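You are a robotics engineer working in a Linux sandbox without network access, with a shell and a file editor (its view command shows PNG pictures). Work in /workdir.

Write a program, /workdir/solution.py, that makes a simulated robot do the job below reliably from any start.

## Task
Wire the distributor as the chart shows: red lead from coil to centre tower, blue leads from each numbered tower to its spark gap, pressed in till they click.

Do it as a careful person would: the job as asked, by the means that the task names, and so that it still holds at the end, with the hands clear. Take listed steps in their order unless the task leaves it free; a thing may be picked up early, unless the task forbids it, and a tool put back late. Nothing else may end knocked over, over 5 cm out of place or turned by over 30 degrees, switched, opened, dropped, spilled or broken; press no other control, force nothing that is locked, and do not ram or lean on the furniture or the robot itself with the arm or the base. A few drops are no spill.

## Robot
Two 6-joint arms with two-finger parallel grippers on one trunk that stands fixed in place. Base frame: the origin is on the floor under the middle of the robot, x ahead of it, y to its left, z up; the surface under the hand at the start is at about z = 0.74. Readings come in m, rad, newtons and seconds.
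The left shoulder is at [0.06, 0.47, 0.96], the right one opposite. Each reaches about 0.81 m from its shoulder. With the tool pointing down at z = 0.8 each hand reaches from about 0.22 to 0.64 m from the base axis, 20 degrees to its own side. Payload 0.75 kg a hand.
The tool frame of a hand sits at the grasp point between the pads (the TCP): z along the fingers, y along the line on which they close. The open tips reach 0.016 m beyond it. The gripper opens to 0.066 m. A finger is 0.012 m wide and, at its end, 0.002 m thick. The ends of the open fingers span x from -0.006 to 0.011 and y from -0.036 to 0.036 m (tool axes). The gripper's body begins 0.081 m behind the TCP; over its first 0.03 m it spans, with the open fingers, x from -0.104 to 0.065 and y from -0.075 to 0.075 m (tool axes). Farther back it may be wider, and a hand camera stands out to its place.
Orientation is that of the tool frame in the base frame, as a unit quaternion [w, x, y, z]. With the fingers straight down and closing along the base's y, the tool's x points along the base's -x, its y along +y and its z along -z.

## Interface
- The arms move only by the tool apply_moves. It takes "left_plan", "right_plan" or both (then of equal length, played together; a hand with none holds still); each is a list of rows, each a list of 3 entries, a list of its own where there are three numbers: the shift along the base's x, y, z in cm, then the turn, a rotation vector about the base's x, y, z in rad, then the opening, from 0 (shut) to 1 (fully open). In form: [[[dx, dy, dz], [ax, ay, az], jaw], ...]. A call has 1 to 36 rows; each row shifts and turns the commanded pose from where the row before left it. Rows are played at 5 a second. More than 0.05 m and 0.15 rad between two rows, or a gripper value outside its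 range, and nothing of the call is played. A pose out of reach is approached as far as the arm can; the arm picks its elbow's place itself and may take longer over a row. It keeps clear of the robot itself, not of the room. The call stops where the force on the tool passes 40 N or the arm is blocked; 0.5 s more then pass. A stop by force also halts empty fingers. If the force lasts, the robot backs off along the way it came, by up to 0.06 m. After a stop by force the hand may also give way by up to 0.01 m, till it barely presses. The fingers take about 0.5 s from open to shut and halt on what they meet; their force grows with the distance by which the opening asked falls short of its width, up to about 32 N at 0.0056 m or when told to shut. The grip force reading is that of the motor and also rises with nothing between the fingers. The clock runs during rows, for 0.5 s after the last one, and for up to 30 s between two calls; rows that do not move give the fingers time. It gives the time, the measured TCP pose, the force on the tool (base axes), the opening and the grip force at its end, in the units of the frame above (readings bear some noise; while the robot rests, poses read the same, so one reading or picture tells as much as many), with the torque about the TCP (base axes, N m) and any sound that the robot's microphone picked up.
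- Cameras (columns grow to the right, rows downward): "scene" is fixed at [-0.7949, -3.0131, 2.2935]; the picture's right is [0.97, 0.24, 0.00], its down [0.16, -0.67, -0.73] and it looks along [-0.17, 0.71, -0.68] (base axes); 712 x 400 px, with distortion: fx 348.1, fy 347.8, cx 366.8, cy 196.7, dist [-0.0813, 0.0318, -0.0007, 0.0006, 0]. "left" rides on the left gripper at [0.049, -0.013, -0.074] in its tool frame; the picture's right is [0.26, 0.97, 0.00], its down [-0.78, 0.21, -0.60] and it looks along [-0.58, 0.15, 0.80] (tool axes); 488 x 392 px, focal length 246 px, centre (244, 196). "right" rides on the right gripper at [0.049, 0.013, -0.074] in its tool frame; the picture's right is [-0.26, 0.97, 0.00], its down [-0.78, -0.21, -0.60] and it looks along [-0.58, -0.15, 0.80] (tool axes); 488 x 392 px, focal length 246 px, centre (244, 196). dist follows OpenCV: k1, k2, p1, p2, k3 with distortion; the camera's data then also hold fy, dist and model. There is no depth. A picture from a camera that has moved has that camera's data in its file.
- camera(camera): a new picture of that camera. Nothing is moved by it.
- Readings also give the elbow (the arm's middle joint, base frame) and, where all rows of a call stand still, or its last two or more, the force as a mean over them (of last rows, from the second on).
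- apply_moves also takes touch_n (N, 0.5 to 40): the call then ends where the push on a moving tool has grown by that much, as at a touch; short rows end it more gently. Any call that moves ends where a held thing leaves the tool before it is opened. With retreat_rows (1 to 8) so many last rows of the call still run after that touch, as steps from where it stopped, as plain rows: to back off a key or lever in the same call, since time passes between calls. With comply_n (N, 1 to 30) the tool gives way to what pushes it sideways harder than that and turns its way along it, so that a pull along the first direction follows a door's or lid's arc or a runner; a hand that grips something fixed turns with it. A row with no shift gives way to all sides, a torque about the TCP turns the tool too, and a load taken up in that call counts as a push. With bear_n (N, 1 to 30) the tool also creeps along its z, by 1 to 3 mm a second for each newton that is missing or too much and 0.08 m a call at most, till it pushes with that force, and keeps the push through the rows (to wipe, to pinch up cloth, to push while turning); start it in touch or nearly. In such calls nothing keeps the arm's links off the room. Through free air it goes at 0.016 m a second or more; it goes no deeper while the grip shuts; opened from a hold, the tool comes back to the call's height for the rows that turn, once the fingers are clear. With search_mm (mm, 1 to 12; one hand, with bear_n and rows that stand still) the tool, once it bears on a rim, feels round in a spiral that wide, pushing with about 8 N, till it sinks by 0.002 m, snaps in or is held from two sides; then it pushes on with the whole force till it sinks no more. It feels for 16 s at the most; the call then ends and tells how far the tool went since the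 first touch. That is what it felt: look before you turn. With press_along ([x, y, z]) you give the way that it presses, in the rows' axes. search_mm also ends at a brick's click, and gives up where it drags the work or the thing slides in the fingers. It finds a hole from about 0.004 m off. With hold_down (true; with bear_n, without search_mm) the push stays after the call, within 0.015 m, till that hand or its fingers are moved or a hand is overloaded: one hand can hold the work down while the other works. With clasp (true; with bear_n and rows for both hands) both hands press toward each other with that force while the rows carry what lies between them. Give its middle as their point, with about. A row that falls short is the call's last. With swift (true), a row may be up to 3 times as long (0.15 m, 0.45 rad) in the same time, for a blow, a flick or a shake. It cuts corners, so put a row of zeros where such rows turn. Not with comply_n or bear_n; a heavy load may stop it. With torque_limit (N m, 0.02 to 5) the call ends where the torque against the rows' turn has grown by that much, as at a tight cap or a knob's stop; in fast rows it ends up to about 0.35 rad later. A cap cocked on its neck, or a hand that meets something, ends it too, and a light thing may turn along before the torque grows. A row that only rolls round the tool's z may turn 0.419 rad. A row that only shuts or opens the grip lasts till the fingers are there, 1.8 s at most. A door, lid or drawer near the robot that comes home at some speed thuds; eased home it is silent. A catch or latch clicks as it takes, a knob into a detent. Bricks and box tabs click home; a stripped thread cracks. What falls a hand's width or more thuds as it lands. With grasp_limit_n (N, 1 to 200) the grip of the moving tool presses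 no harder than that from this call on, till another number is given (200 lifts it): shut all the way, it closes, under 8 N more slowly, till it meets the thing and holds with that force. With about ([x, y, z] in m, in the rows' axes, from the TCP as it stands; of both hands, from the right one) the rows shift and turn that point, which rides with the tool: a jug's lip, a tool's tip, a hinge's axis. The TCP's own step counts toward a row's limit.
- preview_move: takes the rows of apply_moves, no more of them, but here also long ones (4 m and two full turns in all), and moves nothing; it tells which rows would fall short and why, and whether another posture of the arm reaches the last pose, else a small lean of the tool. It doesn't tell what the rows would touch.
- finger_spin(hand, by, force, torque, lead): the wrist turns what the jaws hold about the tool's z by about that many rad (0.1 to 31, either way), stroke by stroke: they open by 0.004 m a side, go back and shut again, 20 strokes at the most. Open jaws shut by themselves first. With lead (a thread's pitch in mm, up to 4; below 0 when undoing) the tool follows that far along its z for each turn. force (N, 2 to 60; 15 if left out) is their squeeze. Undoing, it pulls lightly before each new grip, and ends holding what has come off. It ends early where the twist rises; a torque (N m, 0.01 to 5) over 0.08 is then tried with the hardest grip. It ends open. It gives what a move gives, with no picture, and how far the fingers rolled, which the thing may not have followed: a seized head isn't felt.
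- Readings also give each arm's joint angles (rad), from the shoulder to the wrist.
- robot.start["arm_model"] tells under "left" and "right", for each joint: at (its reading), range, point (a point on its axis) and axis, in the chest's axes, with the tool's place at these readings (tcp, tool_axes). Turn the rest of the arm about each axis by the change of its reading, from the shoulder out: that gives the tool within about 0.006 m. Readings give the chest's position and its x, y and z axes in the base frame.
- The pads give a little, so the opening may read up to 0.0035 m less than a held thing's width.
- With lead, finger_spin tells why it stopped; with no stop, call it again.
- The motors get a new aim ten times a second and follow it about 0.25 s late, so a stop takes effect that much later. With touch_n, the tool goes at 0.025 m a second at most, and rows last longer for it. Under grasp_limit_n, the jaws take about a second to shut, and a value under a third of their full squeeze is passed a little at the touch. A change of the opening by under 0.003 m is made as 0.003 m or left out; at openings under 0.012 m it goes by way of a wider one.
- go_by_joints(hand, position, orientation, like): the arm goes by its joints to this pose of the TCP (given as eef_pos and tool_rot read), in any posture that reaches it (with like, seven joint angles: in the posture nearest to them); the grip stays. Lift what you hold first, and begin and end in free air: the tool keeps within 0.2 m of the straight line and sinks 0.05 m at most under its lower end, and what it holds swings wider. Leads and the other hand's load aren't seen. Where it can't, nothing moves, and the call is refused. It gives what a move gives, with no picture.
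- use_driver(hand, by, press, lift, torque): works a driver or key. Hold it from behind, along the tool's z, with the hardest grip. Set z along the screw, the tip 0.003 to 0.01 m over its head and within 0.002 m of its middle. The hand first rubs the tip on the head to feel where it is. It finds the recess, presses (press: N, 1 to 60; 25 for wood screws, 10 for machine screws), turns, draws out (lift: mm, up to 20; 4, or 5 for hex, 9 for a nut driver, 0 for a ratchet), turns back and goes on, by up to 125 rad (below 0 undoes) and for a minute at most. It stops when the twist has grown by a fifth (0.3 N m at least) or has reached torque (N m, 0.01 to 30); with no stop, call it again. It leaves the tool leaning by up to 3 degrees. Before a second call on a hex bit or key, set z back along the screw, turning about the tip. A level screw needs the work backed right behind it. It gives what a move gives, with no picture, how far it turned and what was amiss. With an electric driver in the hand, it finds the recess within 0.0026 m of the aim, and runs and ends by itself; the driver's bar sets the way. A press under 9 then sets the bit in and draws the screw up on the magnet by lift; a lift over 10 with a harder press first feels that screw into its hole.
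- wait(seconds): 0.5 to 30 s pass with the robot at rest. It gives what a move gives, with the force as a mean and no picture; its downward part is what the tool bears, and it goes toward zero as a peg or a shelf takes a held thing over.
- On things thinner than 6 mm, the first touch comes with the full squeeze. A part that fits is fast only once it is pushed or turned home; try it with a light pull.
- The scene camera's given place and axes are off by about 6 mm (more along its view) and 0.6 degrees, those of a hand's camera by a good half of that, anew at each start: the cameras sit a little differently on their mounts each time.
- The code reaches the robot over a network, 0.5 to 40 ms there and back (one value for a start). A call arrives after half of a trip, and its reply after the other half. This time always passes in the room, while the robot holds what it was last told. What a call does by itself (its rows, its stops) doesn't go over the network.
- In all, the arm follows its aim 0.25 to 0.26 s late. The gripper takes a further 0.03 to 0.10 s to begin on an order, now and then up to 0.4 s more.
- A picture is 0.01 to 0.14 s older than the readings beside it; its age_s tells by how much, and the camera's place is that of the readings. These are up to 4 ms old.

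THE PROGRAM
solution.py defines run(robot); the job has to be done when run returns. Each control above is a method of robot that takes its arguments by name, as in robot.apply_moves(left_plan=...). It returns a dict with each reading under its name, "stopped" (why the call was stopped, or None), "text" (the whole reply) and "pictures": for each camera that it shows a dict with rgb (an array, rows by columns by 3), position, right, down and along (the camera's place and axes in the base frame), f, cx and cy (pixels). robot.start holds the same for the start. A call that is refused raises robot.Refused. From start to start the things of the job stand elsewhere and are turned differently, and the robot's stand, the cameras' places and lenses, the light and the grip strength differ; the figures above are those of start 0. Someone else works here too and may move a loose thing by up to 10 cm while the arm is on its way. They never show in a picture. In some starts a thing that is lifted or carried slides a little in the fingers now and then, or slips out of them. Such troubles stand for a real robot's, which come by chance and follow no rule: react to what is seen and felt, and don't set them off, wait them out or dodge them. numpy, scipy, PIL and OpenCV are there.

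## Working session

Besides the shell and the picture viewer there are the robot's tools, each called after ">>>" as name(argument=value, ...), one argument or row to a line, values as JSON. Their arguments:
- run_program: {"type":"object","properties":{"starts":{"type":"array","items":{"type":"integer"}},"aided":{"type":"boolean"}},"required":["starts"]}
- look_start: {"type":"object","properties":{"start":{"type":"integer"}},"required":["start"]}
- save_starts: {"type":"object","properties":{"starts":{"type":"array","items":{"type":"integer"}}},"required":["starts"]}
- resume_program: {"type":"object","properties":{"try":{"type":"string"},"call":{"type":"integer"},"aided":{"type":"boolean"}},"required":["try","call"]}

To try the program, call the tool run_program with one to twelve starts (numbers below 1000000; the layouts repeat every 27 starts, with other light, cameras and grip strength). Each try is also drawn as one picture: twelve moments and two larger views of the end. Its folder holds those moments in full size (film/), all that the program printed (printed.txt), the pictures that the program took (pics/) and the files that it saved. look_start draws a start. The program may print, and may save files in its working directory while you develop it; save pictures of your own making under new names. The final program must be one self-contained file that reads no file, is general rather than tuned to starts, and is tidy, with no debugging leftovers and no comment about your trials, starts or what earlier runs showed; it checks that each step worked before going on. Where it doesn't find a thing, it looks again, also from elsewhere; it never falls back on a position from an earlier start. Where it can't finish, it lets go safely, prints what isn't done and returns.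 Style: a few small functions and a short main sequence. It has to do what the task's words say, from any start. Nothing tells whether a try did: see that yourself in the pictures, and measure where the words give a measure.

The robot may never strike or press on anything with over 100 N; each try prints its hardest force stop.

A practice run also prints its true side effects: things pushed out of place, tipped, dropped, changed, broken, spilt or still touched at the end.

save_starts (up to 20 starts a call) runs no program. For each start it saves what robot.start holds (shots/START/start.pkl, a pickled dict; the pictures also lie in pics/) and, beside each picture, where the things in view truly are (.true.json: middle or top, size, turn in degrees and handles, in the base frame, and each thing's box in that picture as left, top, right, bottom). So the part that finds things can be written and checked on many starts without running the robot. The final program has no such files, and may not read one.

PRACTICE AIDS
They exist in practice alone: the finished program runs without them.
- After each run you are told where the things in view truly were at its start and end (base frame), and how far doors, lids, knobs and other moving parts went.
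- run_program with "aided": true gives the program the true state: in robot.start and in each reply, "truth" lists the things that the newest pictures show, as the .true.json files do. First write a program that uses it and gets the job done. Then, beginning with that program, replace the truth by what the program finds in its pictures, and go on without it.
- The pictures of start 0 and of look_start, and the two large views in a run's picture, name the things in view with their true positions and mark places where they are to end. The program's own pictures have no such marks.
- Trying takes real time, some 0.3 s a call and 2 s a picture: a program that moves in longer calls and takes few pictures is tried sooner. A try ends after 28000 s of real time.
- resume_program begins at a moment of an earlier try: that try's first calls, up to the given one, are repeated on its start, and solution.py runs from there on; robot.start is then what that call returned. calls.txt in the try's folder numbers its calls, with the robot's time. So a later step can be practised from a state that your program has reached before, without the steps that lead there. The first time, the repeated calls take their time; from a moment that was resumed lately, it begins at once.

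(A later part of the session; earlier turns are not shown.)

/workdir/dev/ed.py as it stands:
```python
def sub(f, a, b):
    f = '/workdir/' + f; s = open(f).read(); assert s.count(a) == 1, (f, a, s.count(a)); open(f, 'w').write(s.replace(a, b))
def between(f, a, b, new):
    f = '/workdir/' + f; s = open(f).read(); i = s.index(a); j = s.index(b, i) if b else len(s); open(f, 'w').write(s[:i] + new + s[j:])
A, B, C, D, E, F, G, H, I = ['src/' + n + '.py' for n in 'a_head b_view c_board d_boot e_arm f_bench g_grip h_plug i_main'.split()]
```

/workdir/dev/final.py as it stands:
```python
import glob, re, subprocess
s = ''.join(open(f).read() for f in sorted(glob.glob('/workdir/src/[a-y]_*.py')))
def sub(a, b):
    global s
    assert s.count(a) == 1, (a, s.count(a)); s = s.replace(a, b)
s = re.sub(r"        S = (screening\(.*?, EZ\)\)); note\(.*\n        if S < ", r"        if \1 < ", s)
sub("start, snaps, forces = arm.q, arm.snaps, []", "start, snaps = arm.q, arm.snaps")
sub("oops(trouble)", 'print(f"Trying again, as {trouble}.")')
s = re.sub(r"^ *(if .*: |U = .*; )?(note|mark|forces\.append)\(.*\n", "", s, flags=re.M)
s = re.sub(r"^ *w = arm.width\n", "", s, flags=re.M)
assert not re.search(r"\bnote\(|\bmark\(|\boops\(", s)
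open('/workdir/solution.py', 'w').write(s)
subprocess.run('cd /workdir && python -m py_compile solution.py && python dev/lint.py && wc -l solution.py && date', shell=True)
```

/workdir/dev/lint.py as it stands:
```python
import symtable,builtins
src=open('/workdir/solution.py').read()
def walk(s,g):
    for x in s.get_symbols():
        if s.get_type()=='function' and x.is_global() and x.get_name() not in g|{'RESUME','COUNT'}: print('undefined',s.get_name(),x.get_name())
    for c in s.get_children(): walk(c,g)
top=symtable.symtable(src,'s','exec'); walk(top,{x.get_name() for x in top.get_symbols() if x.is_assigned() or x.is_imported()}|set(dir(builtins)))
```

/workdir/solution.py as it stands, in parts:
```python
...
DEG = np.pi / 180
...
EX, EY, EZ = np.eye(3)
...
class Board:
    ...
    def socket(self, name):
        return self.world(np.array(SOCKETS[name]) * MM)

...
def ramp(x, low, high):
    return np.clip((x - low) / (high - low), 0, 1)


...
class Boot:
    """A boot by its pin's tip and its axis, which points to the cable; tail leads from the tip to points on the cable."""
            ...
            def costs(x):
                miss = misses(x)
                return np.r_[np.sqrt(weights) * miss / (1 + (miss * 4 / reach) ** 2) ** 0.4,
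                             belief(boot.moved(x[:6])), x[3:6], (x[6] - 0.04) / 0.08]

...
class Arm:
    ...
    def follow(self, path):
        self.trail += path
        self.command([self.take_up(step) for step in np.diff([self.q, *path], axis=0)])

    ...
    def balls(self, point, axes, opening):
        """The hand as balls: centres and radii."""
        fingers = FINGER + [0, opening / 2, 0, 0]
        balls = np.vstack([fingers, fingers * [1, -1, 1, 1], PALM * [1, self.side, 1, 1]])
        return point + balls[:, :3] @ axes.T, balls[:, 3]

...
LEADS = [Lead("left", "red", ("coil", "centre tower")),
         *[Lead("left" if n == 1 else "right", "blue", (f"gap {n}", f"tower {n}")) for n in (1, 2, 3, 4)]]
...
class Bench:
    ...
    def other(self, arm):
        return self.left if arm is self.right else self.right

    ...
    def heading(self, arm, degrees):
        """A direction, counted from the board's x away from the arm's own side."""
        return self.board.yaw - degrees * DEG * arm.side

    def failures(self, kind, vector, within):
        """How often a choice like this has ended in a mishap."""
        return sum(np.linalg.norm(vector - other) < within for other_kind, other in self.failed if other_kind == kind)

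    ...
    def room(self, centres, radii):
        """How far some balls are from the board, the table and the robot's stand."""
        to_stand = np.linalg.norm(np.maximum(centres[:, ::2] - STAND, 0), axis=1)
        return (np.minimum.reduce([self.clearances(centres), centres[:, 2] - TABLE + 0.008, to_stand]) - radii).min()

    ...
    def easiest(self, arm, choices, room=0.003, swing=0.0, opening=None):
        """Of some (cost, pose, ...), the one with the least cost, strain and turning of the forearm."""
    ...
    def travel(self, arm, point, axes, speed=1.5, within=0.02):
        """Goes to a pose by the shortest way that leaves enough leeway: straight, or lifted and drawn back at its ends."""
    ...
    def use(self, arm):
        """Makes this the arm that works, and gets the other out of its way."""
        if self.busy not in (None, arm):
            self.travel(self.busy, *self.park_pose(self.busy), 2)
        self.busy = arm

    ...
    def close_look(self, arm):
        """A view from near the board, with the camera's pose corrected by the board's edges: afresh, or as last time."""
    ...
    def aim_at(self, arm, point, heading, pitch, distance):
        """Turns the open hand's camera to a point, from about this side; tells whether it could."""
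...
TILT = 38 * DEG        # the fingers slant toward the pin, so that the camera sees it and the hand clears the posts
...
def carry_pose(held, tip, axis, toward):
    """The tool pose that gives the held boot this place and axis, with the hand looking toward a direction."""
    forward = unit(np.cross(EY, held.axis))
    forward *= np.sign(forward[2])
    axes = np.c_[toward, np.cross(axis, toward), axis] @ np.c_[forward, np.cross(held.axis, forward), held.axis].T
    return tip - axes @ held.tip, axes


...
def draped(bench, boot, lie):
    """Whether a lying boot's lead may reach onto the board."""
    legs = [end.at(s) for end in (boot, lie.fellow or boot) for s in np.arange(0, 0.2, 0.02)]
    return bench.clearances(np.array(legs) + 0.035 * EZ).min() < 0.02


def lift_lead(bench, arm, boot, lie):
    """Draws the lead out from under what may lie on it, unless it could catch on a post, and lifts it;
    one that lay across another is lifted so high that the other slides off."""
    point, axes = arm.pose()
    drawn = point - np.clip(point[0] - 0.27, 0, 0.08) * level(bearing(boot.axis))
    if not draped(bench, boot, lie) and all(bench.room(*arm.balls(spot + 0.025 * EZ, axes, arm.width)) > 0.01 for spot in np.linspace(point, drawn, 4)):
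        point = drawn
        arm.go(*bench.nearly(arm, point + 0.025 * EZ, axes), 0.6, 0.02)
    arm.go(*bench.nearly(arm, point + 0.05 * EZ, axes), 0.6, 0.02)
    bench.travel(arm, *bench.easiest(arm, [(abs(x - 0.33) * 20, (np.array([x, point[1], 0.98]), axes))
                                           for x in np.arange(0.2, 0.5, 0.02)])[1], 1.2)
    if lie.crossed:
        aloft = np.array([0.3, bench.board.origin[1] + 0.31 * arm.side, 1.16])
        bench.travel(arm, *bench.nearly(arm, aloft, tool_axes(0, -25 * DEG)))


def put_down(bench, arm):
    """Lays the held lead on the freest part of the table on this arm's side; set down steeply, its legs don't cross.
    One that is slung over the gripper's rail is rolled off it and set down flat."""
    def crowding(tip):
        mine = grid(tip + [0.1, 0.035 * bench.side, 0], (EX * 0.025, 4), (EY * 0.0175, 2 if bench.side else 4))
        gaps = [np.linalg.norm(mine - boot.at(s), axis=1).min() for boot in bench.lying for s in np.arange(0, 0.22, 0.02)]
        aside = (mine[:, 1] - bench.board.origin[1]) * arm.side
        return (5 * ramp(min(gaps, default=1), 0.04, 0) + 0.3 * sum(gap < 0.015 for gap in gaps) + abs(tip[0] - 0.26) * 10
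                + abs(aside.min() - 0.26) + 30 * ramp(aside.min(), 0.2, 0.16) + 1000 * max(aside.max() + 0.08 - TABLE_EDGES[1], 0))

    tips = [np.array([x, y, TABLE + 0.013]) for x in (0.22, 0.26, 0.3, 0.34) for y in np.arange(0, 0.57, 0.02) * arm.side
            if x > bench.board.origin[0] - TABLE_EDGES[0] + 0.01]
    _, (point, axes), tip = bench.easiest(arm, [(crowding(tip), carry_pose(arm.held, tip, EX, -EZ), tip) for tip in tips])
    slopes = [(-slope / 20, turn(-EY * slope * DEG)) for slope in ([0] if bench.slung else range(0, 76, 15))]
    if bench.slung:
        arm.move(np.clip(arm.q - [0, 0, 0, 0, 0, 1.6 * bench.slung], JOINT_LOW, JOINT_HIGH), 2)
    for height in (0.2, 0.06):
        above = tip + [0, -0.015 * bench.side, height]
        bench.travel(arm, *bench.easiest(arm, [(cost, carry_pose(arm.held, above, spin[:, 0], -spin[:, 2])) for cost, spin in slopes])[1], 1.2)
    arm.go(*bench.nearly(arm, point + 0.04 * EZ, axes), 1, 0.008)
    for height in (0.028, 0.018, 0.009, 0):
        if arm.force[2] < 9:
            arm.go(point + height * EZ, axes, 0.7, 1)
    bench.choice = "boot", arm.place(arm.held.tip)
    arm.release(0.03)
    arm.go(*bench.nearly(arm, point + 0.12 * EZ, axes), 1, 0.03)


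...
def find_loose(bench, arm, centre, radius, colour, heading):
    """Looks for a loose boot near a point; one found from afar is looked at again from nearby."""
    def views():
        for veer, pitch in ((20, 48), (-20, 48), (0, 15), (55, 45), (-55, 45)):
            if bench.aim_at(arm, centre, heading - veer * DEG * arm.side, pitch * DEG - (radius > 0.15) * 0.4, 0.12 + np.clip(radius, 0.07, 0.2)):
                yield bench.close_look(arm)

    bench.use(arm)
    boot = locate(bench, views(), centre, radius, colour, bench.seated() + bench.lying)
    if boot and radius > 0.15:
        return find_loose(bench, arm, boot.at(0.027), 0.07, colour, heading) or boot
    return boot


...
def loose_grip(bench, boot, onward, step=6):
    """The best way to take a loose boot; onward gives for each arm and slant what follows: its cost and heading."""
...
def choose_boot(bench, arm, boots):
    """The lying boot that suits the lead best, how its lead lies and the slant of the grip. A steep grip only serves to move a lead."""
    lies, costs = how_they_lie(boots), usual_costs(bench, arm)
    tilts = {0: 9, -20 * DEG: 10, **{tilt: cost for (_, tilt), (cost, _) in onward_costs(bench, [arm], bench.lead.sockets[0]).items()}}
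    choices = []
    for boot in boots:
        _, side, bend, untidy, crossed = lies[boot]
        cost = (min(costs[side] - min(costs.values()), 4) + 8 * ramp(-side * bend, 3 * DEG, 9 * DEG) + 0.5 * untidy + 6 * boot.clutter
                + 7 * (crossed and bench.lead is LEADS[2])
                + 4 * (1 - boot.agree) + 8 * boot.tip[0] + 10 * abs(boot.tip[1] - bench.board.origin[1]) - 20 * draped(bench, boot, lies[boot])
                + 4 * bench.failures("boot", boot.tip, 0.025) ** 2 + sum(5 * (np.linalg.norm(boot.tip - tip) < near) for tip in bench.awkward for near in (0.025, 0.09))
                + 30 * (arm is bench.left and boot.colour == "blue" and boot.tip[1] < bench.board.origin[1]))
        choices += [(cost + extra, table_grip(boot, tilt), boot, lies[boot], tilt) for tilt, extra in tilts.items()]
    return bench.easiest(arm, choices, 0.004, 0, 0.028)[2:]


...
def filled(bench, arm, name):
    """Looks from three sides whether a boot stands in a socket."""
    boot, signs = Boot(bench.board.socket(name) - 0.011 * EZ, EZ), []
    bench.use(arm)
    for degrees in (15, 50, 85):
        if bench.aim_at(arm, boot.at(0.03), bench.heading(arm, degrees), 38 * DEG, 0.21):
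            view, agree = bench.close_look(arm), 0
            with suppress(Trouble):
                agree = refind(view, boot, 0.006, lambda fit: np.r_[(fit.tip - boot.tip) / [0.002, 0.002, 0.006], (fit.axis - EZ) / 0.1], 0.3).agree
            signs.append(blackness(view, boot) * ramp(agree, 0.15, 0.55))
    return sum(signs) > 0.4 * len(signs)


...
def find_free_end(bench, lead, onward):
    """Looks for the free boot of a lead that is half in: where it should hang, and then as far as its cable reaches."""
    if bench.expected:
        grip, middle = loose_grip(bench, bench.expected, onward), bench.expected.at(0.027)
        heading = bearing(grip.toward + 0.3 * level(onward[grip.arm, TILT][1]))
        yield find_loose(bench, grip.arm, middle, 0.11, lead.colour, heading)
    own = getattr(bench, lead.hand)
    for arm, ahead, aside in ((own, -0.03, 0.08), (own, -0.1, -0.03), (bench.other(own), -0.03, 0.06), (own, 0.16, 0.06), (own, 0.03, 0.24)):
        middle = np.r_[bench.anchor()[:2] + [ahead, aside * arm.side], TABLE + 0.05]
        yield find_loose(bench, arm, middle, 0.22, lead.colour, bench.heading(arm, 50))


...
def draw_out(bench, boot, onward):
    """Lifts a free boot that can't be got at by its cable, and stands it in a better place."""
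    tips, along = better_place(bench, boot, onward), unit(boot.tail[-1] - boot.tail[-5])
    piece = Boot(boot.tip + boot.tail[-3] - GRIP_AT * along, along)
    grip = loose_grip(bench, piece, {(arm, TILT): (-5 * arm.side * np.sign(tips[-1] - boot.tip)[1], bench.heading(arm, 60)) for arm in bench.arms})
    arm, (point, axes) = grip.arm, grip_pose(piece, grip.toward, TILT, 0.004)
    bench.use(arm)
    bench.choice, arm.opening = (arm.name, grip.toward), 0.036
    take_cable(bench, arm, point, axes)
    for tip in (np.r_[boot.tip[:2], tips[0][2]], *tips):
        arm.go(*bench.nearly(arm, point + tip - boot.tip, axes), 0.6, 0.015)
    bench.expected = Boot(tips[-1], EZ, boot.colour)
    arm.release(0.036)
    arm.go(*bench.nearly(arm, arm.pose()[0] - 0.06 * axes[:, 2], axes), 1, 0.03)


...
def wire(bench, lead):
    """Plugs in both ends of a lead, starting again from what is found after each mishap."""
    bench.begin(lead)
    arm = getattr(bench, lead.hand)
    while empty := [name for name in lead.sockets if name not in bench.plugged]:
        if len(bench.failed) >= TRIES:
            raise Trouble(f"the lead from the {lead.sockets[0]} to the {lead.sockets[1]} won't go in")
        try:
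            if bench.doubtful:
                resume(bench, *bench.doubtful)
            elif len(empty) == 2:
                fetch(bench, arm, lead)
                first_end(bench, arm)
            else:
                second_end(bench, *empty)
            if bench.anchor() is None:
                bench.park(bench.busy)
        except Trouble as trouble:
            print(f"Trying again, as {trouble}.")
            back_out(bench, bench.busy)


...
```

```bash
cd /workdir && cp -r src src_old16 && cd dev && cat > /tmp/e1.py <<'EOF'
from ed import *
sub(G, """    if not draped(bench, boot, lie) and all(bench.room(*arm.balls(spot + 0.025 * EZ, axes, arm.width)) > 0.01 for spot in np.linspace(point, drawn, 4)):
""", """    room = min(bench.room(*arm.balls(spot + 0.025 * EZ, axes, arm.width)) for spot in np.linspace(point, drawn, 4))
    if room > 0.01 and not draped(bench, boot, lie):
""")
sub(G, """        bench.travel(arm, *bench.easiest(arm, [(cost, carry_pose(arm.held, above, spin[:, 0], -spin[:, 2])) for cost, spin in slopes])[1], 1.2)
""", """        poses = [(cost, carry_pose(arm.held, above, spin[:, 0], -spin[:, 2])) for cost, spin in slopes]
        bench.travel(arm, *bench.easiest(arm, poses)[1], 1.2)
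""")
sub(G, """            if bench.aim_at(arm, centre, heading - veer * DEG * arm.side, pitch * DEG - (radius > 0.15) * 0.4, 0.12 + np.clip(radius, 0.07, 0.2)):
                yield bench.close_look(arm)

    bench.use(arm)
""", """            if bench.aim_at(arm, centre, heading - veer * DEG * arm.side, pitch * DEG - 0.4 * afar, distance):
                yield bench.close_look(arm)

    afar, distance = radius > 0.15, 0.12 + np.clip(radius, 0.07, 0.2)
    bench.use(arm)
""")
sub(G, "    if boot and radius > 0.15:\n", "    if boot and afar:\n")
between(I, "        cost = (min(costs[side] - min(costs.values()), 4)", "        choices += [(cost + extra", """        cost = (min(costs[side] - min(costs.values()), 4) + 8 * ramp(-side * bend, 3 * DEG, 9 * DEG) + 0.5 * untidy
                + 6 * boot.clutter + 7 * (crossed and bench.lead is LEADS[2]) + 4 * (1 - boot.agree)
                + 8 * boot.tip[0] + 10 * abs(boot.tip[1] - bench.board.origin[1]) - 20 * draped(bench, boot, lies[boot])
                + 4 * bench.failures("boot", boot.tip, 0.025) ** 2
                + sum(5 * (np.linalg.norm(boot.tip - tip) < near) for tip in bench.awkward for near in (0.025, 0.09))
                + 30 * (arm is bench.left and boot.colour == "blue" and boot.tip[1] < bench.board.origin[1]))
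""")
sub(I, """    boot, signs = Boot(bench.board.socket(name) - 0.011 * EZ, EZ), []
""", """    def standing(fit):
        return np.r_[(fit.tip - boot.tip) / [0.002, 0.002, 0.006], (fit.axis - EZ) / 0.1]

    boot, signs = Boot(bench.board.socket(name) - 0.011 * EZ, EZ), []
""")
sub(I, "lambda fit: np.r_[(fit.tip - boot.tip) / [0.002, 0.002, 0.006], (fit.axis - EZ) / 0.1], 0.3).agree", "standing, 0.3).agree")
sub(I, """    for arm, ahead, aside in ((own, -0.03, 0.08), (own, -0.1, -0.03), (bench.other(own), -0.03, 0.06), (own, 0.16, 0.06), (own, 0.03, 0.24)):
""", """    for arm, ahead, aside in ((own, -0.03, 0.08), (own, -0.1, -0.03), (bench.other(own), -0.03, 0.06),
                              (own, 0.16, 0.06), (own, 0.03, 0.24)):
""")
sub(I, """    grip = loose_grip(bench, piece, {(arm, TILT): (-5 * arm.side * np.sign(tips[-1] - boot.tip)[1], bench.heading(arm, 60)) for arm in bench.arms})
""", """    side = np.sign(tips[-1] - boot.tip)[1]
    grip = loose_grip(bench, piece, {(arm, TILT): (-5 * arm.side * side, bench.heading(arm, 60)) for arm in bench.arms})
""")
sub(I, """    except Trouble as trouble:
        print(f"Stopped""", """    except (Trouble, robot.Refused) as trouble:
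        print(f"Stopped""")
sub('dev/final.py', "assert not re.search", """sub("        margin, path = max(ways, key=lambda way: way[0])\\n        arm.follow(path)\\n", "        arm.follow(max(ways, key=lambda way: way[0])[1])\\n")
s = re.sub(r"\\n+# ------", "\\n\\n\\n# ------", s).rstrip() + "\\n"
assert not re.search""")
EOF
python /tmp/e1.py 2>&1 || (cp /tmp/e1.py ./e1_tmp.py && python e1_tmp.py; rm e1_tmp.py); cd .. && python dev/final.py && diff -r src src_old16 | grep -c '^[<>]'; awk 'length > 132 {print FNR": "length}' solution.py | wc -l
```

```text
Traceback (most recent call last):
  File "/tmp/e1.py", line 1, in <module>
    from ed import *
ModuleNotFoundError: No module named 'ed'
2073 solution.py
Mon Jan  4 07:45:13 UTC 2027
33
20
```

```bash
cd /workdir && cp solution.py final_v2.py && diff -r src src_old16 | head -70
```

```text
diff -r src/g_grip.py src_old16/g_grip.py
237,238c237
<     room = min(bench.room(*arm.balls(spot + 0.025 * EZ, axes, arm.width)) for spot in np.linspace(point, drawn, 4))
<     if room > 0.01 and not draped(bench, boot, lie):
---
>     if not draped(bench, boot, lie) and all(bench.room(*arm.balls(spot + 0.025 * EZ, axes, arm.width)) > 0.01 for spot in np.linspace(point, drawn, 4)):
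267,268c266
<         poses = [(cost, carry_pose(arm.held, above, spin[:, 0], -spin[:, 2])) for cost, spin in slopes]
<         bench.travel(arm, *bench.easiest(arm, poses)[1], 1.2)
---
>         bench.travel(arm, *bench.easiest(arm, [(cost, carry_pose(arm.held, above, spin[:, 0], -spin[:, 2])) for cost, spin in slopes])[1], 1.2)
426c424
<             if bench.aim_at(arm, centre, heading - veer * DEG * arm.side, pitch * DEG - 0.4 * afar, distance):
---
>             if bench.aim_at(arm, centre, heading - veer * DEG * arm.side, pitch * DEG - (radius > 0.15) * 0.4, 0.12 + np.clip(radius, 0.07, 0.2)):
429d426
<     afar, distance = radius > 0.15, 0.12 + np.clip(radius, 0.07, 0.2)
432c429
<     if boot and afar:
---
>     if boot and radius > 0.15:
diff -r src/i_main.py src_old16/i_main.py
20,24c20,23
<         cost = (min(costs[side] - min(costs.values()), 4) + 8 * ramp(-side * bend, 3 * DEG, 9 * DEG) + 0.5 * untidy
<                 + 6 * boot.clutter + 7 * (crossed and bench.lead is LEADS[2]) + 4 * (1 - boot.agree)
<                 + 8 * boot.tip[0] + 10 * abs(boot.tip[1] - bench.board.origin[1]) - 20 * draped(bench, boot, lies[boot])
<                 + 4 * bench.failures("boot", boot.tip, 0.025) ** 2
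<                 + sum(5 * (np.linalg.norm(boot.tip - tip) < near) for tip in bench.awkward for near in (0.025, 0.09))
---
>         cost = (min(costs[side] - min(costs.values()), 4) + 8 * ramp(-side * bend, 3 * DEG, 9 * DEG) + 0.5 * untidy + 6 * boot.clutter
>                 + 7 * (crossed and bench.lead is LEADS[2])
>                 + 4 * (1 - boot.agree) + 8 * boot.tip[0] + 10 * abs(boot.tip[1] - bench.board.origin[1]) - 20 * draped(bench, boot, lies[boot])
>                 + 4 * bench.failures("boot", boot.tip, 0.025) ** 2 + sum(5 * (np.linalg.norm(boot.tip - tip) < near) for tip in bench.awkward for near in (0.025, 0.09))
157,159d155
<     def standing(fit):
<         return np.r_[(fit.tip - boot.tip) / [0.002, 0.002, 0.006], (fit.axis - EZ) / 0.1]
< 
166c162
<                 agree = refind(view, boot, 0.006, standing, 0.3).agree
---
>                 agree = refind(view, boot, 0.006, lambda fit: np.r_[(fit.tip - boot.tip) / [0.002, 0.002, 0.006], (fit.axis - EZ) / 0.1], 0.3).agree
189,190c185
<     for arm, ahead, aside in ((own, -0.03, 0.08), (own, -0.1, -0.03), (bench.other(own), -0.03, 0.06),
<                               (own, 0.16, 0.06), (own, 0.03, 0.24)):
---
>     for arm, ahead, aside in ((own, -0.03, 0.08), (own, -0.1, -0.03), (bench.other(own), -0.03, 0.06), (own, 0.16, 0.06), (own, 0.03, 0.24)):
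214,215c209
<     side = np.sign(tips[-1] - boot.tip)[1]
<     grip = loose_grip(bench, piece, {(arm, TILT): (-5 * arm.side * side, bench.heading(arm, 60)) for arm in bench.arms})
---
>     grip = loose_grip(bench, piece, {(arm, TILT): (-5 * arm.side * np.sign(tips[-1] - boot.tip)[1], bench.heading(arm, 60)) for arm in bench.arms})
331c325
<     except (Trouble, robot.Refused) as trouble:
---
>     except Trouble as trouble:
```

>>> run_program(
  starts=[205,206,207,208,209,210,211,212,213,214],
)

```text
start 205: the program ran to its end; ended at 1222 s after 770 calls; force stops 0; side effects: none; picture: runs/063_start205/film.png
truly, at the start (base frame, m): red ignition lead middle [0.344, 0.338, 0.744]; lead boot middle [0.237, 0.338, 0.748], turned -78.0 degrees; lead boot middle [0.246, 0.295, 0.748], turned -79.0 degrees; blue ignition lead middle [0.491, 0.499, 0.744]; lead boot middle [0.37, 0.472, 0.748], turned -67.0 degrees; lead boot middle [0.387, 0.431, 0.748], turned -67.0 degrees; blue ignition lead middle [0.39, -0.096, 0.748]; lead boot middle [0.275, -0.061, 0.748], turned -61.0 degrees; lead boot middle [0.3, -0.109, 0.749], turned -55.0 degrees; blue ignition lead middle [0.483, -0.261, 0.744]; lead boot middle [0.364, -0.226, 0.748], turned -96.0 degrees; lead boot middle [0.359, -0.27, 0.748], turned -96.0 degrees; blue ignition lead middle [0.454, -0.376, 0.744]; lead boot middle [0.332, -0.354, 0.748], turned -90.0 degrees; lead boot middle [0.332, -0.398, 0.748], turned -90.0 degrees; wiring chart middle [0.701, 0.06, 0.873], turned -109.0 degrees
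truly, at the end (base frame, m): red ignition lead middle [0.486, 0.148, 1.002]; lead boot middle [0.48, 0.205, 0.898], turned -140.0 degrees; lead boot middle [0.48, 0.1, 0.901], turned -138.0 degrees; blue ignition lead middle [0.428, 0.083, 0.965]; lead boot middle [0.503, 0.124, 0.895], turned -89.0 degrees; lead boot middle [0.368, 0.114, 0.831], turned -120.0 degrees; blue ignition lead middle [0.41, 0.053, 0.949]; lead boot middle [0.368, 0.062, 0.831], turned -64.0 degrees; lead boot middle [0.456, 0.124, 0.895], turned -102.0 degrees; blue ignition lead middle [0.417, 0.042, 0.976]; lead boot middle [0.368, 0.009, 0.831], turned -5.0 degrees; lead boot middle [0.504, 0.076, 0.895], turned -11.0 degrees; blue ignition lead middle [0.397, 0.003, 0.976]; lead boot middle [0.368, -0.044, 0.831], turned 15.0 degrees; lead boot middle [0.456, 0.075, 0.896], turned 17.0 degrees
All five leads are in.

start 206: the program ran to its end; ended at 1146 s after 714 calls; force stops 0; side effects: none; picture: runs/063_start206/film.png
truly, at the start (base frame, m): red ignition lead middle [0.35, 0.196, 0.744]; lead boot middle [0.245, 0.216, 0.748], turned -89.0 degrees; lead boot middle [0.244, 0.172, 0.748], turned -89.0 degrees; blue ignition lead middle [0.485, 0.312, 0.744]; lead boot middle [0.36, 0.314, 0.748], turned -81.0 degrees; lead boot middle [0.368, 0.27, 0.748], turned -81.0 degrees; blue ignition lead middle [0.409, -0.216, 0.744]; lead boot middle [0.282, -0.212, 0.748], turned -73.0 degrees; lead boot middle [0.296, -0.254, 0.748], turned -73.0 degrees; blue ignition lead middle [0.384, -0.336, 0.744]; lead boot middle [0.264, -0.306, 0.748], turned -94.0 degrees; lead boot middle [0.261, -0.35, 0.748], turned -94.0 degrees; blue ignition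 lead middle [0.386, -0.488, 0.744]; lead boot middle [0.28, -0.425, 0.748], turned -111.0 degrees; lead boot middle [0.264, -0.466, 0.748], turned -111.0 degrees; wiring chart middle [0.704, 0.07, 0.873], turned -87.0 degrees
truly, at the end (base frame, m): red ignition lead middle [0.482, 0.051, 1.002]; lead boot middle [0.48, 0.105, 0.898], turned -154.0 degrees; lead boot middle [0.48, 0.0, 0.901], turned -153.0 degrees; blue ignition lead middle [0.408, -0.008, 0.963]; lead boot middle [0.504, 0.024, 0.895], turned -90.0 degrees; lead boot middle [0.368, 0.015, 0.831], turned -126.0 degrees; blue ignition lead middle [0.415, -0.041, 0.963]; lead boot middle [0.368, -0.038, 0.831], turned -84.0 degrees; lead boot middle [0.456, 0.024, 0.895], turned -131.0 degrees; blue ignition lead middle [0.416, -0.057, 0.976]; lead boot middle [0.368, -0.091, 0.831], turned -6.0 degrees; lead boot middle [0.504, -0.024, 0.895], turned 12.0 degrees; blue ignition lead middle [0.396, -0.093, 0.976]; lead boot middle [0.368, -0.144, 0.831], turned 24.0 degrees; lead boot middle [0.456, -0.024, 0.895], turned 23.0 degrees
All five leads are in.

start 207: the program ran to its end; ended at 1324 s after 816 calls; force stops 0; side effects: none; picture: runs/063_start207/film.png
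truly, at the start (base frame, m): red ignition lead middle [0.328, 0.169, 0.744]; lead boot middle [0.222, 0.186, 0.748], turned -87.0 degrees; lead boot middle [0.224, 0.142, 0.748], turned -87.0 degrees; blue ignition lead middle [0.334, 0.27, 0.744]; lead boot middle [0.217, 0.312, 0.748], turned -100.0 degrees; lead boot middle [0.21, 0.268, 0.748], turned -100.0 degrees; blue ignition lead middle [0.318, -0.183, 0.785]; lead boot middle [0.227, -0.227, 0.749], turned -55.0 degrees; lead boot middle [0.249, -0.264, 0.749], turned -62.0 degrees; blue ignition lead middle [0.333, -0.38, 0.744]; lead boot middle [0.217, -0.335, 0.748], turned -101.0 degrees; lead boot middle [0.208, -0.378, 0.748], turned -101.0 degrees; blue ignition lead middle [0.38, -0.553, 0.744]; lead boot middle [0.261, -0.521, 0.748], turned -95.0 degrees; lead boot middle [0.257, -0.565, 0.748], turned -95.0 degrees; wiring chart middle [0.647, -0.023, 0.873], turned -71.0 degrees
truly, at the end (base frame, m): red ignition lead middle [0.435, -0.001, 1.002]; lead boot middle [0.43, 0.054, 0.898], turned -158.0 degrees; lead boot middle [0.43, -0.05, 0.901], turned -143.0 degrees; blue ignition lead middle [0.374, -0.057, 0.971]; lead boot middle [0.453, -0.026, 0.895], turned -83.0 degrees; lead boot middle [0.318, -0.035, 0.831], turned -136.0 degrees; blue ignition lead middle [0.349, -0.135, 0.953]; lead boot middle [0.406, -0.074, 0.895], turned -76.0 degrees; lead boot middle [0.318, -0.193, 0.831], turned -13.0 degrees; blue ignition lead middle [0.365, -0.103, 0.976]; lead boot middle [0.318, -0.141, 0.831], turned -10.0 degrees; lead boot middle [0.454, -0.074, 0.895], turned 10.0 degrees; blue ignition lead middle [0.347, -0.082, 0.966]; lead boot middle [0.318, -0.088, 0.831],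 turned -56.0 degrees; lead boot middle [0.405, -0.026, 0.895], turned -75.0 degrees
Trying again, as the lead hangs awkwardly from this boot.
All five leads are in.

start 208: the program ran to its end; ended at 1480 s after 903 calls; force stops 0; side effects: none; picture: runs/063_start208/film.png
truly, at the start (base frame, m): red ignition lead middle [0.381, 0.114, 0.745]; lead boot middle [0.292, 0.13, 0.748], turned -109.0 degrees; lead boot middle [0.277, 0.088, 0.748], turned -107.0 degrees; blue ignition lead middle [0.489, 0.247, 0.747]; lead boot middle [0.404, 0.336, 0.749], turned -126.0 degrees; lead boot middle [0.376, 0.301, 0.749], turned -125.0 degrees; blue ignition lead middle [0.536, -0.348, 0.747]; lead boot middle [0.43, -0.289, 0.748], turned -111.0 degrees; lead boot middle [0.431, -0.291, 0.765], turned -128.0 degrees; blue ignition lead middle [0.486, -0.389, 0.746]; lead boot middle [0.362, -0.376, 0.748], turned -85.0 degrees; lead boot middle [0.367, -0.431, 0.748], turned -81.0 degrees; blue ignition lead middle [0.498, -0.467, 0.744]; lead boot middle [0.378, -0.499, 0.748], turned -65.0 degrees; lead boot middle [0.396, -0.539, 0.748], turned -65.0 degrees; wiring chart middle [0.664, 0.006, 0.874], turned -86.0 degrees
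truly, at the end (base frame, m): red ignition lead middle [0.509, 0.0, 0.984]; lead boot middle [0.48, -0.05, 0.901], turned -116.0 degrees; lead boot middle [0.48, 0.055, 0.898], turned -179.0 degrees; blue ignition lead middle [0.415, -0.044, 0.972]; lead boot middle [0.503, -0.026, 0.896], turned -52.0 degrees; lead boot middle [0.368, -0.035, 0.831], turned -106.0 degrees; blue ignition lead middle [0.384, -0.067, 0.965]; lead boot middle [0.456, -0.026, 0.895], turned 48.0 degrees; lead boot middle [0.368, -0.088, 0.831], turned -6.0 degrees; blue ignition lead middle [0.417, -0.107, 0.976]; lead boot middle [0.368, -0.141, 0.831], turned -11.0 degrees; lead boot middle [0.504, -0.074, 0.895], turned -2.0 degrees; blue ignition lead middle [0.397, -0.146, 0.976]; lead boot middle [0.368, -0.194, 0.831], turned 25.0 degrees; lead boot middle [0.456, -0.075, 0.895], turned 20.0 degrees
Trying again, as the lead hangs awkwardly from this boot.
Trying again, as the lead hangs awkwardly from this boot.
All five leads are in.

start 209: the program ran to its end; ended at 1223 s after 750 calls; force stops 0; side effects: none; picture: runs/063_start209/film.png
truly, at the start (base frame, m): red ignition lead middle [0.324, 0.197, 0.744]; lead boot middle [0.246, 0.182, 0.748], turned -101.0 degrees; lead boot middle [0.238, 0.139, 0.748], turned -100.0 degrees; blue ignition lead middle [0.511, 0.381, 0.744]; lead boot middle [0.391, 0.413, 0.748], turned -95.0 degrees; lead boot middle [0.388, 0.369, 0.748], turned -95.0 degrees; blue ignition lead middle [0.374, -0.162, 0.744]; blue ignition lead middle [0.455, -0.29, 0.744]; lead boot middle [0.331, -0.283, 0.748], turned -83.0 degrees; lead boot middle [0.336, -0.326, 0.748], turned -83.0 degrees; blue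 ignition lead middle [0.419, -0.379, 0.744]; lead boot middle [0.302, -0.42, 0.748], turned -60.0 degrees; lead boot middle [0.323, -0.458, 0.748], turned -60.0 degrees
truly, at the end (base frame, m): red ignition lead middle [0.505, 0.091, 0.987]; lead boot middle [0.48, 0.05, 0.901], turned -87.0 degrees; lead boot middle [0.48, 0.155, 0.898], turned -175.0 degrees; blue ignition lead middle [0.428, 0.032, 0.966]; lead boot middle [0.503, 0.074, 0.895], turned -127.0 degrees; lead boot middle [0.368, 0.065, 0.831], turned -107.0 degrees; blue ignition lead middle [0.413, 0.008, 0.963]; lead boot middle [0.368, 0.012, 0.831], turned -55.0 degrees; lead boot middle [0.456, 0.074, 0.895], turned -110.0 degrees; blue ignition lead middle [0.418, -0.007, 0.976]; lead boot middle [0.368, -0.041, 0.831], turned -5.0 degrees; lead boot middle [0.504, 0.026, 0.895], turned -1.0 degrees; blue ignition lead middle [0.399, -0.045, 0.974]; lead boot middle [0.368, -0.094, 0.831], turned -26.0 degrees; lead boot middle [0.456, 0.026, 0.895], turned -25.0 degrees
All five leads are in.

start 210: the program ran to its end; ended at 1203 s after 763 calls; force stops 0; side effects: none; picture: runs/063_start210/film.png
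truly, at the start (base frame, m): red ignition lead middle [0.393, 0.203, 0.744]; lead boot middle [0.289, 0.177, 0.748], turned -64.0 degrees; lead boot middle [0.308, 0.137, 0.748], turned -64.0 degrees; blue ignition lead middle [0.532, 0.288, 0.744]; lead boot middle [0.423, 0.348, 0.748], turned -109.0 degrees; lead boot middle [0.409, 0.306, 0.748], turned -109.0 degrees; blue ignition lead middle [0.551, -0.362, 0.744]; lead boot middle [0.446, -0.297, 0.748], turned -111.0 degrees; lead boot middle [0.43, -0.338, 0.748], turned -111.0 degrees; blue ignition lead middle [0.434, -0.357, 0.746]; lead boot middle [0.324, -0.307, 0.748], turned -108.0 degrees; lead boot middle [0.31, -0.349, 0.749], turned -108.0 degrees; blue ignition lead middle [0.544, -0.54, 0.744]; lead boot middle [0.422, -0.518, 0.748], turned -90.0 degrees; lead boot middle [0.422, -0.562, 0.748], turned -90.0 degrees
truly, at the end (base frame, m): red ignition lead middle [0.531, 0.001, 1.002]; lead boot middle [0.53, 0.055, 0.898], turned -150.0 degrees; lead boot middle [0.53, -0.05, 0.901], turned -161.0 degrees; blue ignition lead middle [0.467, -0.044, 0.976]; lead boot middle [0.553, -0.026, 0.895], turned -128.0 degrees; lead boot middle [0.418, -0.035, 0.831], turned -125.0 degrees; blue ignition lead middle [0.468, -0.108, 0.976]; lead boot middle [0.418, -0.141, 0.831], turned -5.0 degrees; lead boot middle [0.554, -0.074, 0.895], turned 1.0 degrees; blue ignition lead middle [0.449, -0.072, 0.969]; lead boot middle [0.506, -0.026, 0.895], turned -8.0 degrees; lead boot middle [0.418, -0.088, 0.831], turned 9.0 degrees; blue ignition lead middle [0.446, -0.144, 0.976]; lead boot middle [0.418, -0.194, 0.831], turned 14.0 degrees; lead boot middle [0.506, -0.074, 0.895], turned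 12.0 degrees
Trying again, as the lead hangs awkwardly from this boot.
All five leads are in.

start 211: the program ran to its end; ended at 1346 s after 824 calls; force stops 0; side effects: none; picture: runs/063_start211/film.png
truly, at the start (base frame, m): red ignition lead middle [0.542, 0.276, 0.744]; lead boot middle [0.434, 0.287, 0.748], turned -84.0 degrees; lead boot middle [0.44, 0.243, 0.748], turned -84.0 degrees; blue ignition lead middle [0.568, 0.344, 0.744]; lead boot middle [0.452, 0.385, 0.748], turned -99.0 degrees; lead boot middle [0.443, 0.342, 0.748], turned -99.0 degrees; blue ignition lead middle [0.408, -0.127, 0.788]; lead boot middle [0.303, -0.122, 0.749], turned -72.0 degrees; lead boot middle [0.31, -0.168, 0.75], turned -77.0 degrees; blue ignition lead middle [0.447, -0.208, 0.744]; lead boot middle [0.323, -0.206, 0.748], turned -81.0 degrees; lead boot middle [0.33, -0.249, 0.748], turned -81.0 degrees; blue ignition lead middle [0.562, -0.449, 0.744]; lead boot middle [0.468, -0.369, 0.748], turned -120.0 degrees; lead boot middle [0.446, -0.407, 0.748], turned -120.0 degrees
truly, at the end (base frame, m): red ignition lead middle [0.532, 0.1, 1.002]; lead boot middle [0.53, 0.154, 0.898], turned -144.0 degrees; lead boot middle [0.53, 0.05, 0.901], turned -146.0 degrees; blue ignition lead middle [0.467, 0.057, 0.974]; lead boot middle [0.554, 0.074, 0.895], turned -81.0 degrees; lead boot middle [0.418, 0.065, 0.831], turned -115.0 degrees; blue ignition lead middle [0.51, -0.074, 0.943]; lead boot middle [0.419, -0.094, 0.831], turned 62.0 degrees; lead boot middle [0.506, 0.025, 0.895], turned 59.0 degrees; blue ignition lead middle [0.446, 0.027, 0.971]; lead boot middle [0.506, 0.074, 0.895], turned -18.0 degrees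; lead boot middle [0.418, 0.012, 0.831], turned -15.0 degrees; blue ignition lead middle [0.467, -0.008, 0.976]; lead boot middle [0.418, -0.041, 0.831], turned -10.0 degrees; lead boot middle [0.554, 0.026, 0.895], turned -12.0 degrees
Trying again, as the lead hangs awkwardly from this boot.
Trying again, as there is no boot between the fingers.
All five leads are in.

start 212: the program ran to its end; ended at 1339 s after 833 calls; force stops 0; side effects: none; picture: runs/063_start212/film.png
truly, at the start (base frame, m): red ignition lead middle [0.37, 0.109, 0.755]; lead boot middle [0.289, 0.167, 0.748], turned -121.0 degrees; lead boot middle [0.265, 0.127, 0.748], turned -123.0 degrees; blue ignition lead middle [0.355, 0.268, 0.744]; lead boot middle [0.262, 0.35, 0.748], turned -121.0 degrees; lead boot middle [0.239, 0.312, 0.748], turned -121.0 degrees; blue ignition lead middle [0.359, -0.274, 0.744]; lead boot middle [0.263, -0.197, 0.748], turned -118.0 degrees; lead boot middle [0.24, -0.234, 0.748], turned -119.0 degrees; blue ignition lead middle [0.376, -0.412, 0.75]; lead boot middle [0.274, -0.346, 0.749], turned 50.0 degrees; lead boot middle [0.265, -0.37, 0.75], turned 78.0 degrees; blue ignition lead middle [0.438, -0.432, 0.748]; lead boot middle [0.326, -0.485, 0.749], turned -59.0 degrees; lead boot middle [0.344, -0.51, 0.749], turned -59.0 degrees; wiring chart middle [0.703, -0.076, 0.873], turned -93.0 degrees
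truly, at the end (base frame, m): red ignition lead middle [0.487, 0.041, 0.985]; lead boot middle [0.48, 0.0, 0.901], turned -76.0 degrees; lead boot middle [0.48, 0.104, 0.898], turned -164.0 degrees; blue ignition lead middle [0.423, 0.016, 0.972]; lead boot middle [0.504, 0.025, 0.895], turned -120.0 degrees; lead boot middle [0.368, 0.015, 0.831], turned -97.0 degrees; blue ignition lead middle [0.388, -0.02, 0.967]; lead boot middle [0.368, -0.038, 0.831], turned -55.0 degrees; lead boot middle [0.455, 0.024, 0.895], turned -105.0 degrees; blue ignition lead middle [0.411, -0.048, 0.959]; lead boot middle [0.368, -0.091, 0.832], turned -167.0 degrees; lead boot middle [0.503, -0.024, 0.895], turned -171.0 degrees; blue ignition lead middle [0.402, -0.103, 0.976]; lead boot middle [0.368, -0.144, 0.831], turned 26.0 degrees; lead boot middle [0.456, -0.025, 0.895], turned 23.0 degrees
Trying again, as the lead hangs awkwardly from this boot.
Trying again, as the right arm did not get through its move (fell short).
All five leads are in.

start 213: the program ran to its end; ended at 1223 s after 808 calls; force stops 0; side effects: none; picture: runs/063_start213/film.png
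truly, at the start (base frame, m): red ignition lead middle [0.31, 0.134, 0.745]; lead boot middle [0.203, 0.126, 0.748], turned -74.0 degrees; blue ignition lead middle [0.348, 0.22, 0.744]; lead boot middle [0.227, 0.245, 0.748], turned -91.0 degrees; lead boot middle [0.226, 0.201, 0.748], turned -91.0 degrees; blue ignition lead middle [0.366, -0.281, 0.744]; lead boot middle [0.245, -0.254, 0.748], turned -92.0 degrees; lead boot middle [0.243, -0.298, 0.748], turned -92.0 degrees; blue ignition lead middle [0.383, -0.417, 0.744]; lead boot middle [0.273, -0.359, 0.748], turned -108.0 degrees; lead boot middle [0.26, -0.401, 0.748], turned -108.0 degrees; blue ignition lead middle [0.389, -0.5, 0.744]; lead boot middle [0.27, -0.464, 0.748], turned -97.0 degrees; lead boot middle [0.265, -0.508, 0.748], turned -97.0 degrees; wiring chart middle [0.678, -0.135, 0.873], turned -100.0 degrees
truly, at the end (base frame, m): red ignition lead middle [0.437, -0.002, 1.002]; lead boot middle [0.43, 0.055, 0.898], turned -159.0 degrees; lead boot middle [0.43, -0.05, 0.901], turned -158.0 degrees; blue ignition lead middle [0.377, -0.058, 0.972]; lead boot middle [0.453, -0.026, 0.895], turned -126.0 degrees; lead boot middle [0.318, -0.035, 0.831], turned -135.0 degrees; blue ignition lead middle [0.348, -0.146, 0.977]; lead boot middle [0.318, -0.194, 0.831], turned 25.0 degrees; lead boot middle [0.406, -0.075, 0.895], turned 26.0 degrees; blue ignition lead middle [0.35, -0.084, 0.966]; lead boot middle [0.318, -0.088, 0.831], turned -55.0 degrees; lead boot middle [0.405, -0.026, 0.895], turned -71.0 degrees; blue ignition lead middle [0.366, -0.106, 0.976]; lead boot middle [0.318, -0.141, 0.831], turned -5.0 degrees; lead boot middle [0.454, -0.074, 0.895], turned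 7.0 degrees
Trying again, as the lead hangs awkwardly from this boot.
All five leads are in.

start 214: the program ran to its end; ended at 922 s after 424 calls; force stops 1, the hardest at 40 N; side effects: none; picture: runs/063_start214/film.png
truly, at the start (base frame, m): red ignition lead middle [0.346, 0.121, 0.745]; lead boot middle [0.274, 0.093, 0.748], turned -115.0 degrees; lead boot middle [0.33, 0.025, 0.748], turned -87.0 degrees; blue ignition lead middle [0.506, 0.344, 0.744]; lead boot middle [0.383, 0.326, 0.748], turned -71.0 degrees; lead boot middle [0.397, 0.284, 0.748], turned -71.0 degrees; blue ignition lead middle [0.451, -0.244, 0.747]; lead boot middle [0.335, -0.216, 0.748], turned -68.0 degrees; lead boot middle [0.355, -0.254, 0.749], turned -65.0 degrees; blue ignition lead middle [0.458, -0.385, 0.744]; lead boot middle [0.34, -0.346, 0.748], turned -98.0 degrees; lead boot middle [0.334, -0.39, 0.748], turned -98.0 degrees; blue ignition lead middle [0.475, -0.536, 0.744]; lead boot middle [0.369, -0.471, 0.748], turned -111.0 degrees; lead boot middle [0.353, -0.512, 0.748], turned -111.0 degrees
truly, at the end (base frame, m): red ignition lead middle [0.612, -0.017, 0.879]; lead boot middle [0.587, -0.022, 0.783], turned -157.0 degrees; lead boot middle [0.53, -0.05, 0.901], turned -156.0 degrees; blue ignition lead middle [0.451, -0.244, 0.747]; lead boot middle [0.335, -0.216, 0.748], turned -68.0 degrees; lead boot middle [0.355, -0.254, 0.749], turned -65.0 degrees; blue ignition lead middle [0.458, -0.385, 0.744]; lead boot middle [0.34, -0.346, 0.748], turned -98.0 degrees; lead boot middle [0.334, -0.39, 0.748], turned -98.0 degrees; blue ignition lead middle [0.475, -0.536, 0.744]; lead boot middle [0.369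, -0.471, 0.748], turned -111.0 degrees; lead boot middle [0.353, -0.512, 0.748], turned -111.0 degrees
Trying again, as the lead hangs awkwardly from this boot.
Trying again, as there is no room for the right hand.
Trying again, as there is no room for the left hand.
Trying again, as there is no room for the left hand.
Trying again, as there is no room for the right hand.
Trying again, as there is no room for the left hand.
Trying again, as there is no room for the left hand.
Trying again, as there is no room for the right hand.
Trying again, as there is no room for the left hand.
Trying again, as there is no room for the left hand.
Trying again, as the left arm did not get through its move (stopped in row 23 (left hand): the force on the tool passed its limit at 40 N (the readings are from after the stop); the commanded pose is now the measured one).
Trying again, as there is no room for the left hand.
Stopped: the lead from the coil to the centre tower won't go in
Not wired: coil, tower 1, tower 2, tower 3, tower 4, gap 1, gap 2, gap 3, gap 4
```

```bash
cd /workdir && ls runs/063_start214 && ls runs/063_start214/pics | head -80 && ls -d runs/*_start{25,52,79,106} 2>/dev/null; cat dev/l.sh dev/o.sh dev/w.py; cat mont.py
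```

```text
calls.txt
film
film.png
pics
printed.txt
solution.py
000_left.json
000_left.png
000_right.json
000_right.png
000_scene.json
000_scene.png
010_left.json
010_left.png
012_left.json
012_left.png
015_left.json
015_left.png
017_left.json
017_left.png
021_left.json
021_left.png
026_right.json
026_right.png
029_right.json
029_right.png
031_right.json
031_right.png
035_right.json
035_right.png
041_left.json
041_left.png
043_left.json
043_left.png
045_left.json
045_left.png
049_left.json
049_left.png
051_left.json
051_left.png
058_left.json
058_left.png
063_left.json
063_left.png
068_left.json
068_left.png
074_right.json
074_right.png
076_right.json
076_right.png
080_right.json
080_right.png
082_right.json
082_right.png
085_right.json
085_right.png
087_right.json
087_right.png
090_right.json
090_right.png
112_left.json
112_left.png
115_left.json
115_left.png
117_left.json
117_left.png
120_left.json
120_left.png
123_left.json
123_left.png
127_left.json
127_left.png
131_left.json
131_left.png
136_right.json
136_right.png
138_right.json
138_right.png
142_right.json
142_right.png
144_right.json
144_right.png
146_right.json
146_right.png
149_right.json
149_right.png
runs/029_start25
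runs/046_start52
runs/062_start79
#!/bin/bash
# l.sh RUN START LEAD : compact story from a lead on
awk -v k="===== $3 " 'index($0,k){f=1} f' /workdir/runs/$1_start$2/notes.txt | grep -E "${P:- free | plan | take |OOPS|draw|cable|chosen|EXC}" | cut -d' ' -f2- | sed 's/  */ /g; s/\[ /[/g; s/ \]/]/g; s/\. / /g; s/\.\]/]/g; s/\b0\.\([0-9]\)/.\1/g; s/ cost / $/; s/ ((.*//; s/the lead hangs awkwardly.*/awk/; s/second_end/2nd/; s/first_end/1st/; s/take_and_plug.//; s/did not get through its move (stopped in row [0-9]*/stop/; s/.move.follow.command//; s/.follow.command//; s/OOPS the/!!/; s/OOPS/!!/; s/chosen blue/ch/' | cut -c1-${W:-110} | head -${N:-40} | tr '\n' ';'; echo
#!/bin/bash
# o.sh RUN : mishaps per start
for d in $(ls -d /workdir/runs/$1_* | sort -V); do echo "${d##*start}: $(grep -E "OOPS|EXC|pop|hooked|=====" $d/notes.txt | awk '/=====/{k=$4; next} {$1=""; print "L" k $0}' | sed 's/the lead hangs awkwardly.*/awk/; s/second_end/2nd/; s/first_end/1st/; s/did not get through its move (stopped in row [0-9]*/stop/; s/.move.follow.command//; s/.follow.command//; s/OOPS the //; s/OOPS //; s/ hooked 0.*/ hk/' | cut -c1-${W:-80} | tr '\n' ';')"; done
# usage: w.py cols scale RUN:idx,idx RUN:idx ...
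from v import *
ims=[]; k=float(sys.argv[2])
for a in sys.argv[3:]:
    run,ids=a.split(':'); log=pickle.load(open(f"/workdir/runs/{run.split('_')[0]}_start{run.split('_')[1]}/log.pkl",'rb'))
    for i in map(int,ids.split(',')):
        l=log[i]; v=view(l); im=canvas(v,max(k,1),f"{run.split('_')[1]}:{i}{l['arm'][0]} {l['tag'][:22]}")
        for tip,axis,ag in l['fits']:
            if ag>.4 or len(l['fits'])<3: dots(im,v,Boot(tip,axis).edges(v.eye)[0],(255,255,0))
        ims.append(im)
mont(ims,'/workdir/pics/a.png',int(sys.argv[1]),min(k,1))
import sys,cv2,numpy as np
def mont(files,out,cols=4,scale=1.0):
    ims=[cv2.imread(f) if isinstance(f,str) else f for f in files]
    ims=[cv2.resize(i,None,fx=scale,fy=scale,interpolation=cv2.INTER_CUBIC if scale>1 else cv2.INTER_AREA) for i in ims]
    h=max(i.shape[0] for i in ims);w=max(i.shape[1] for i in ims)
    rows=(len(ims)+cols-1)//cols
    M=np.zeros((rows*h,cols*w,3),np.uint8)
    for k,i in enumerate(ims):
        M[k//cols*h:k//cols*h+i.shape[0],k%cols*w:k%cols*w+i.shape[1]]=i
    cv2.imwrite(out,M)
if __name__=="__main__":
    mont(sys.argv[4:],sys.argv[1],int(sys.argv[2]),float(sys.argv[3]))
```

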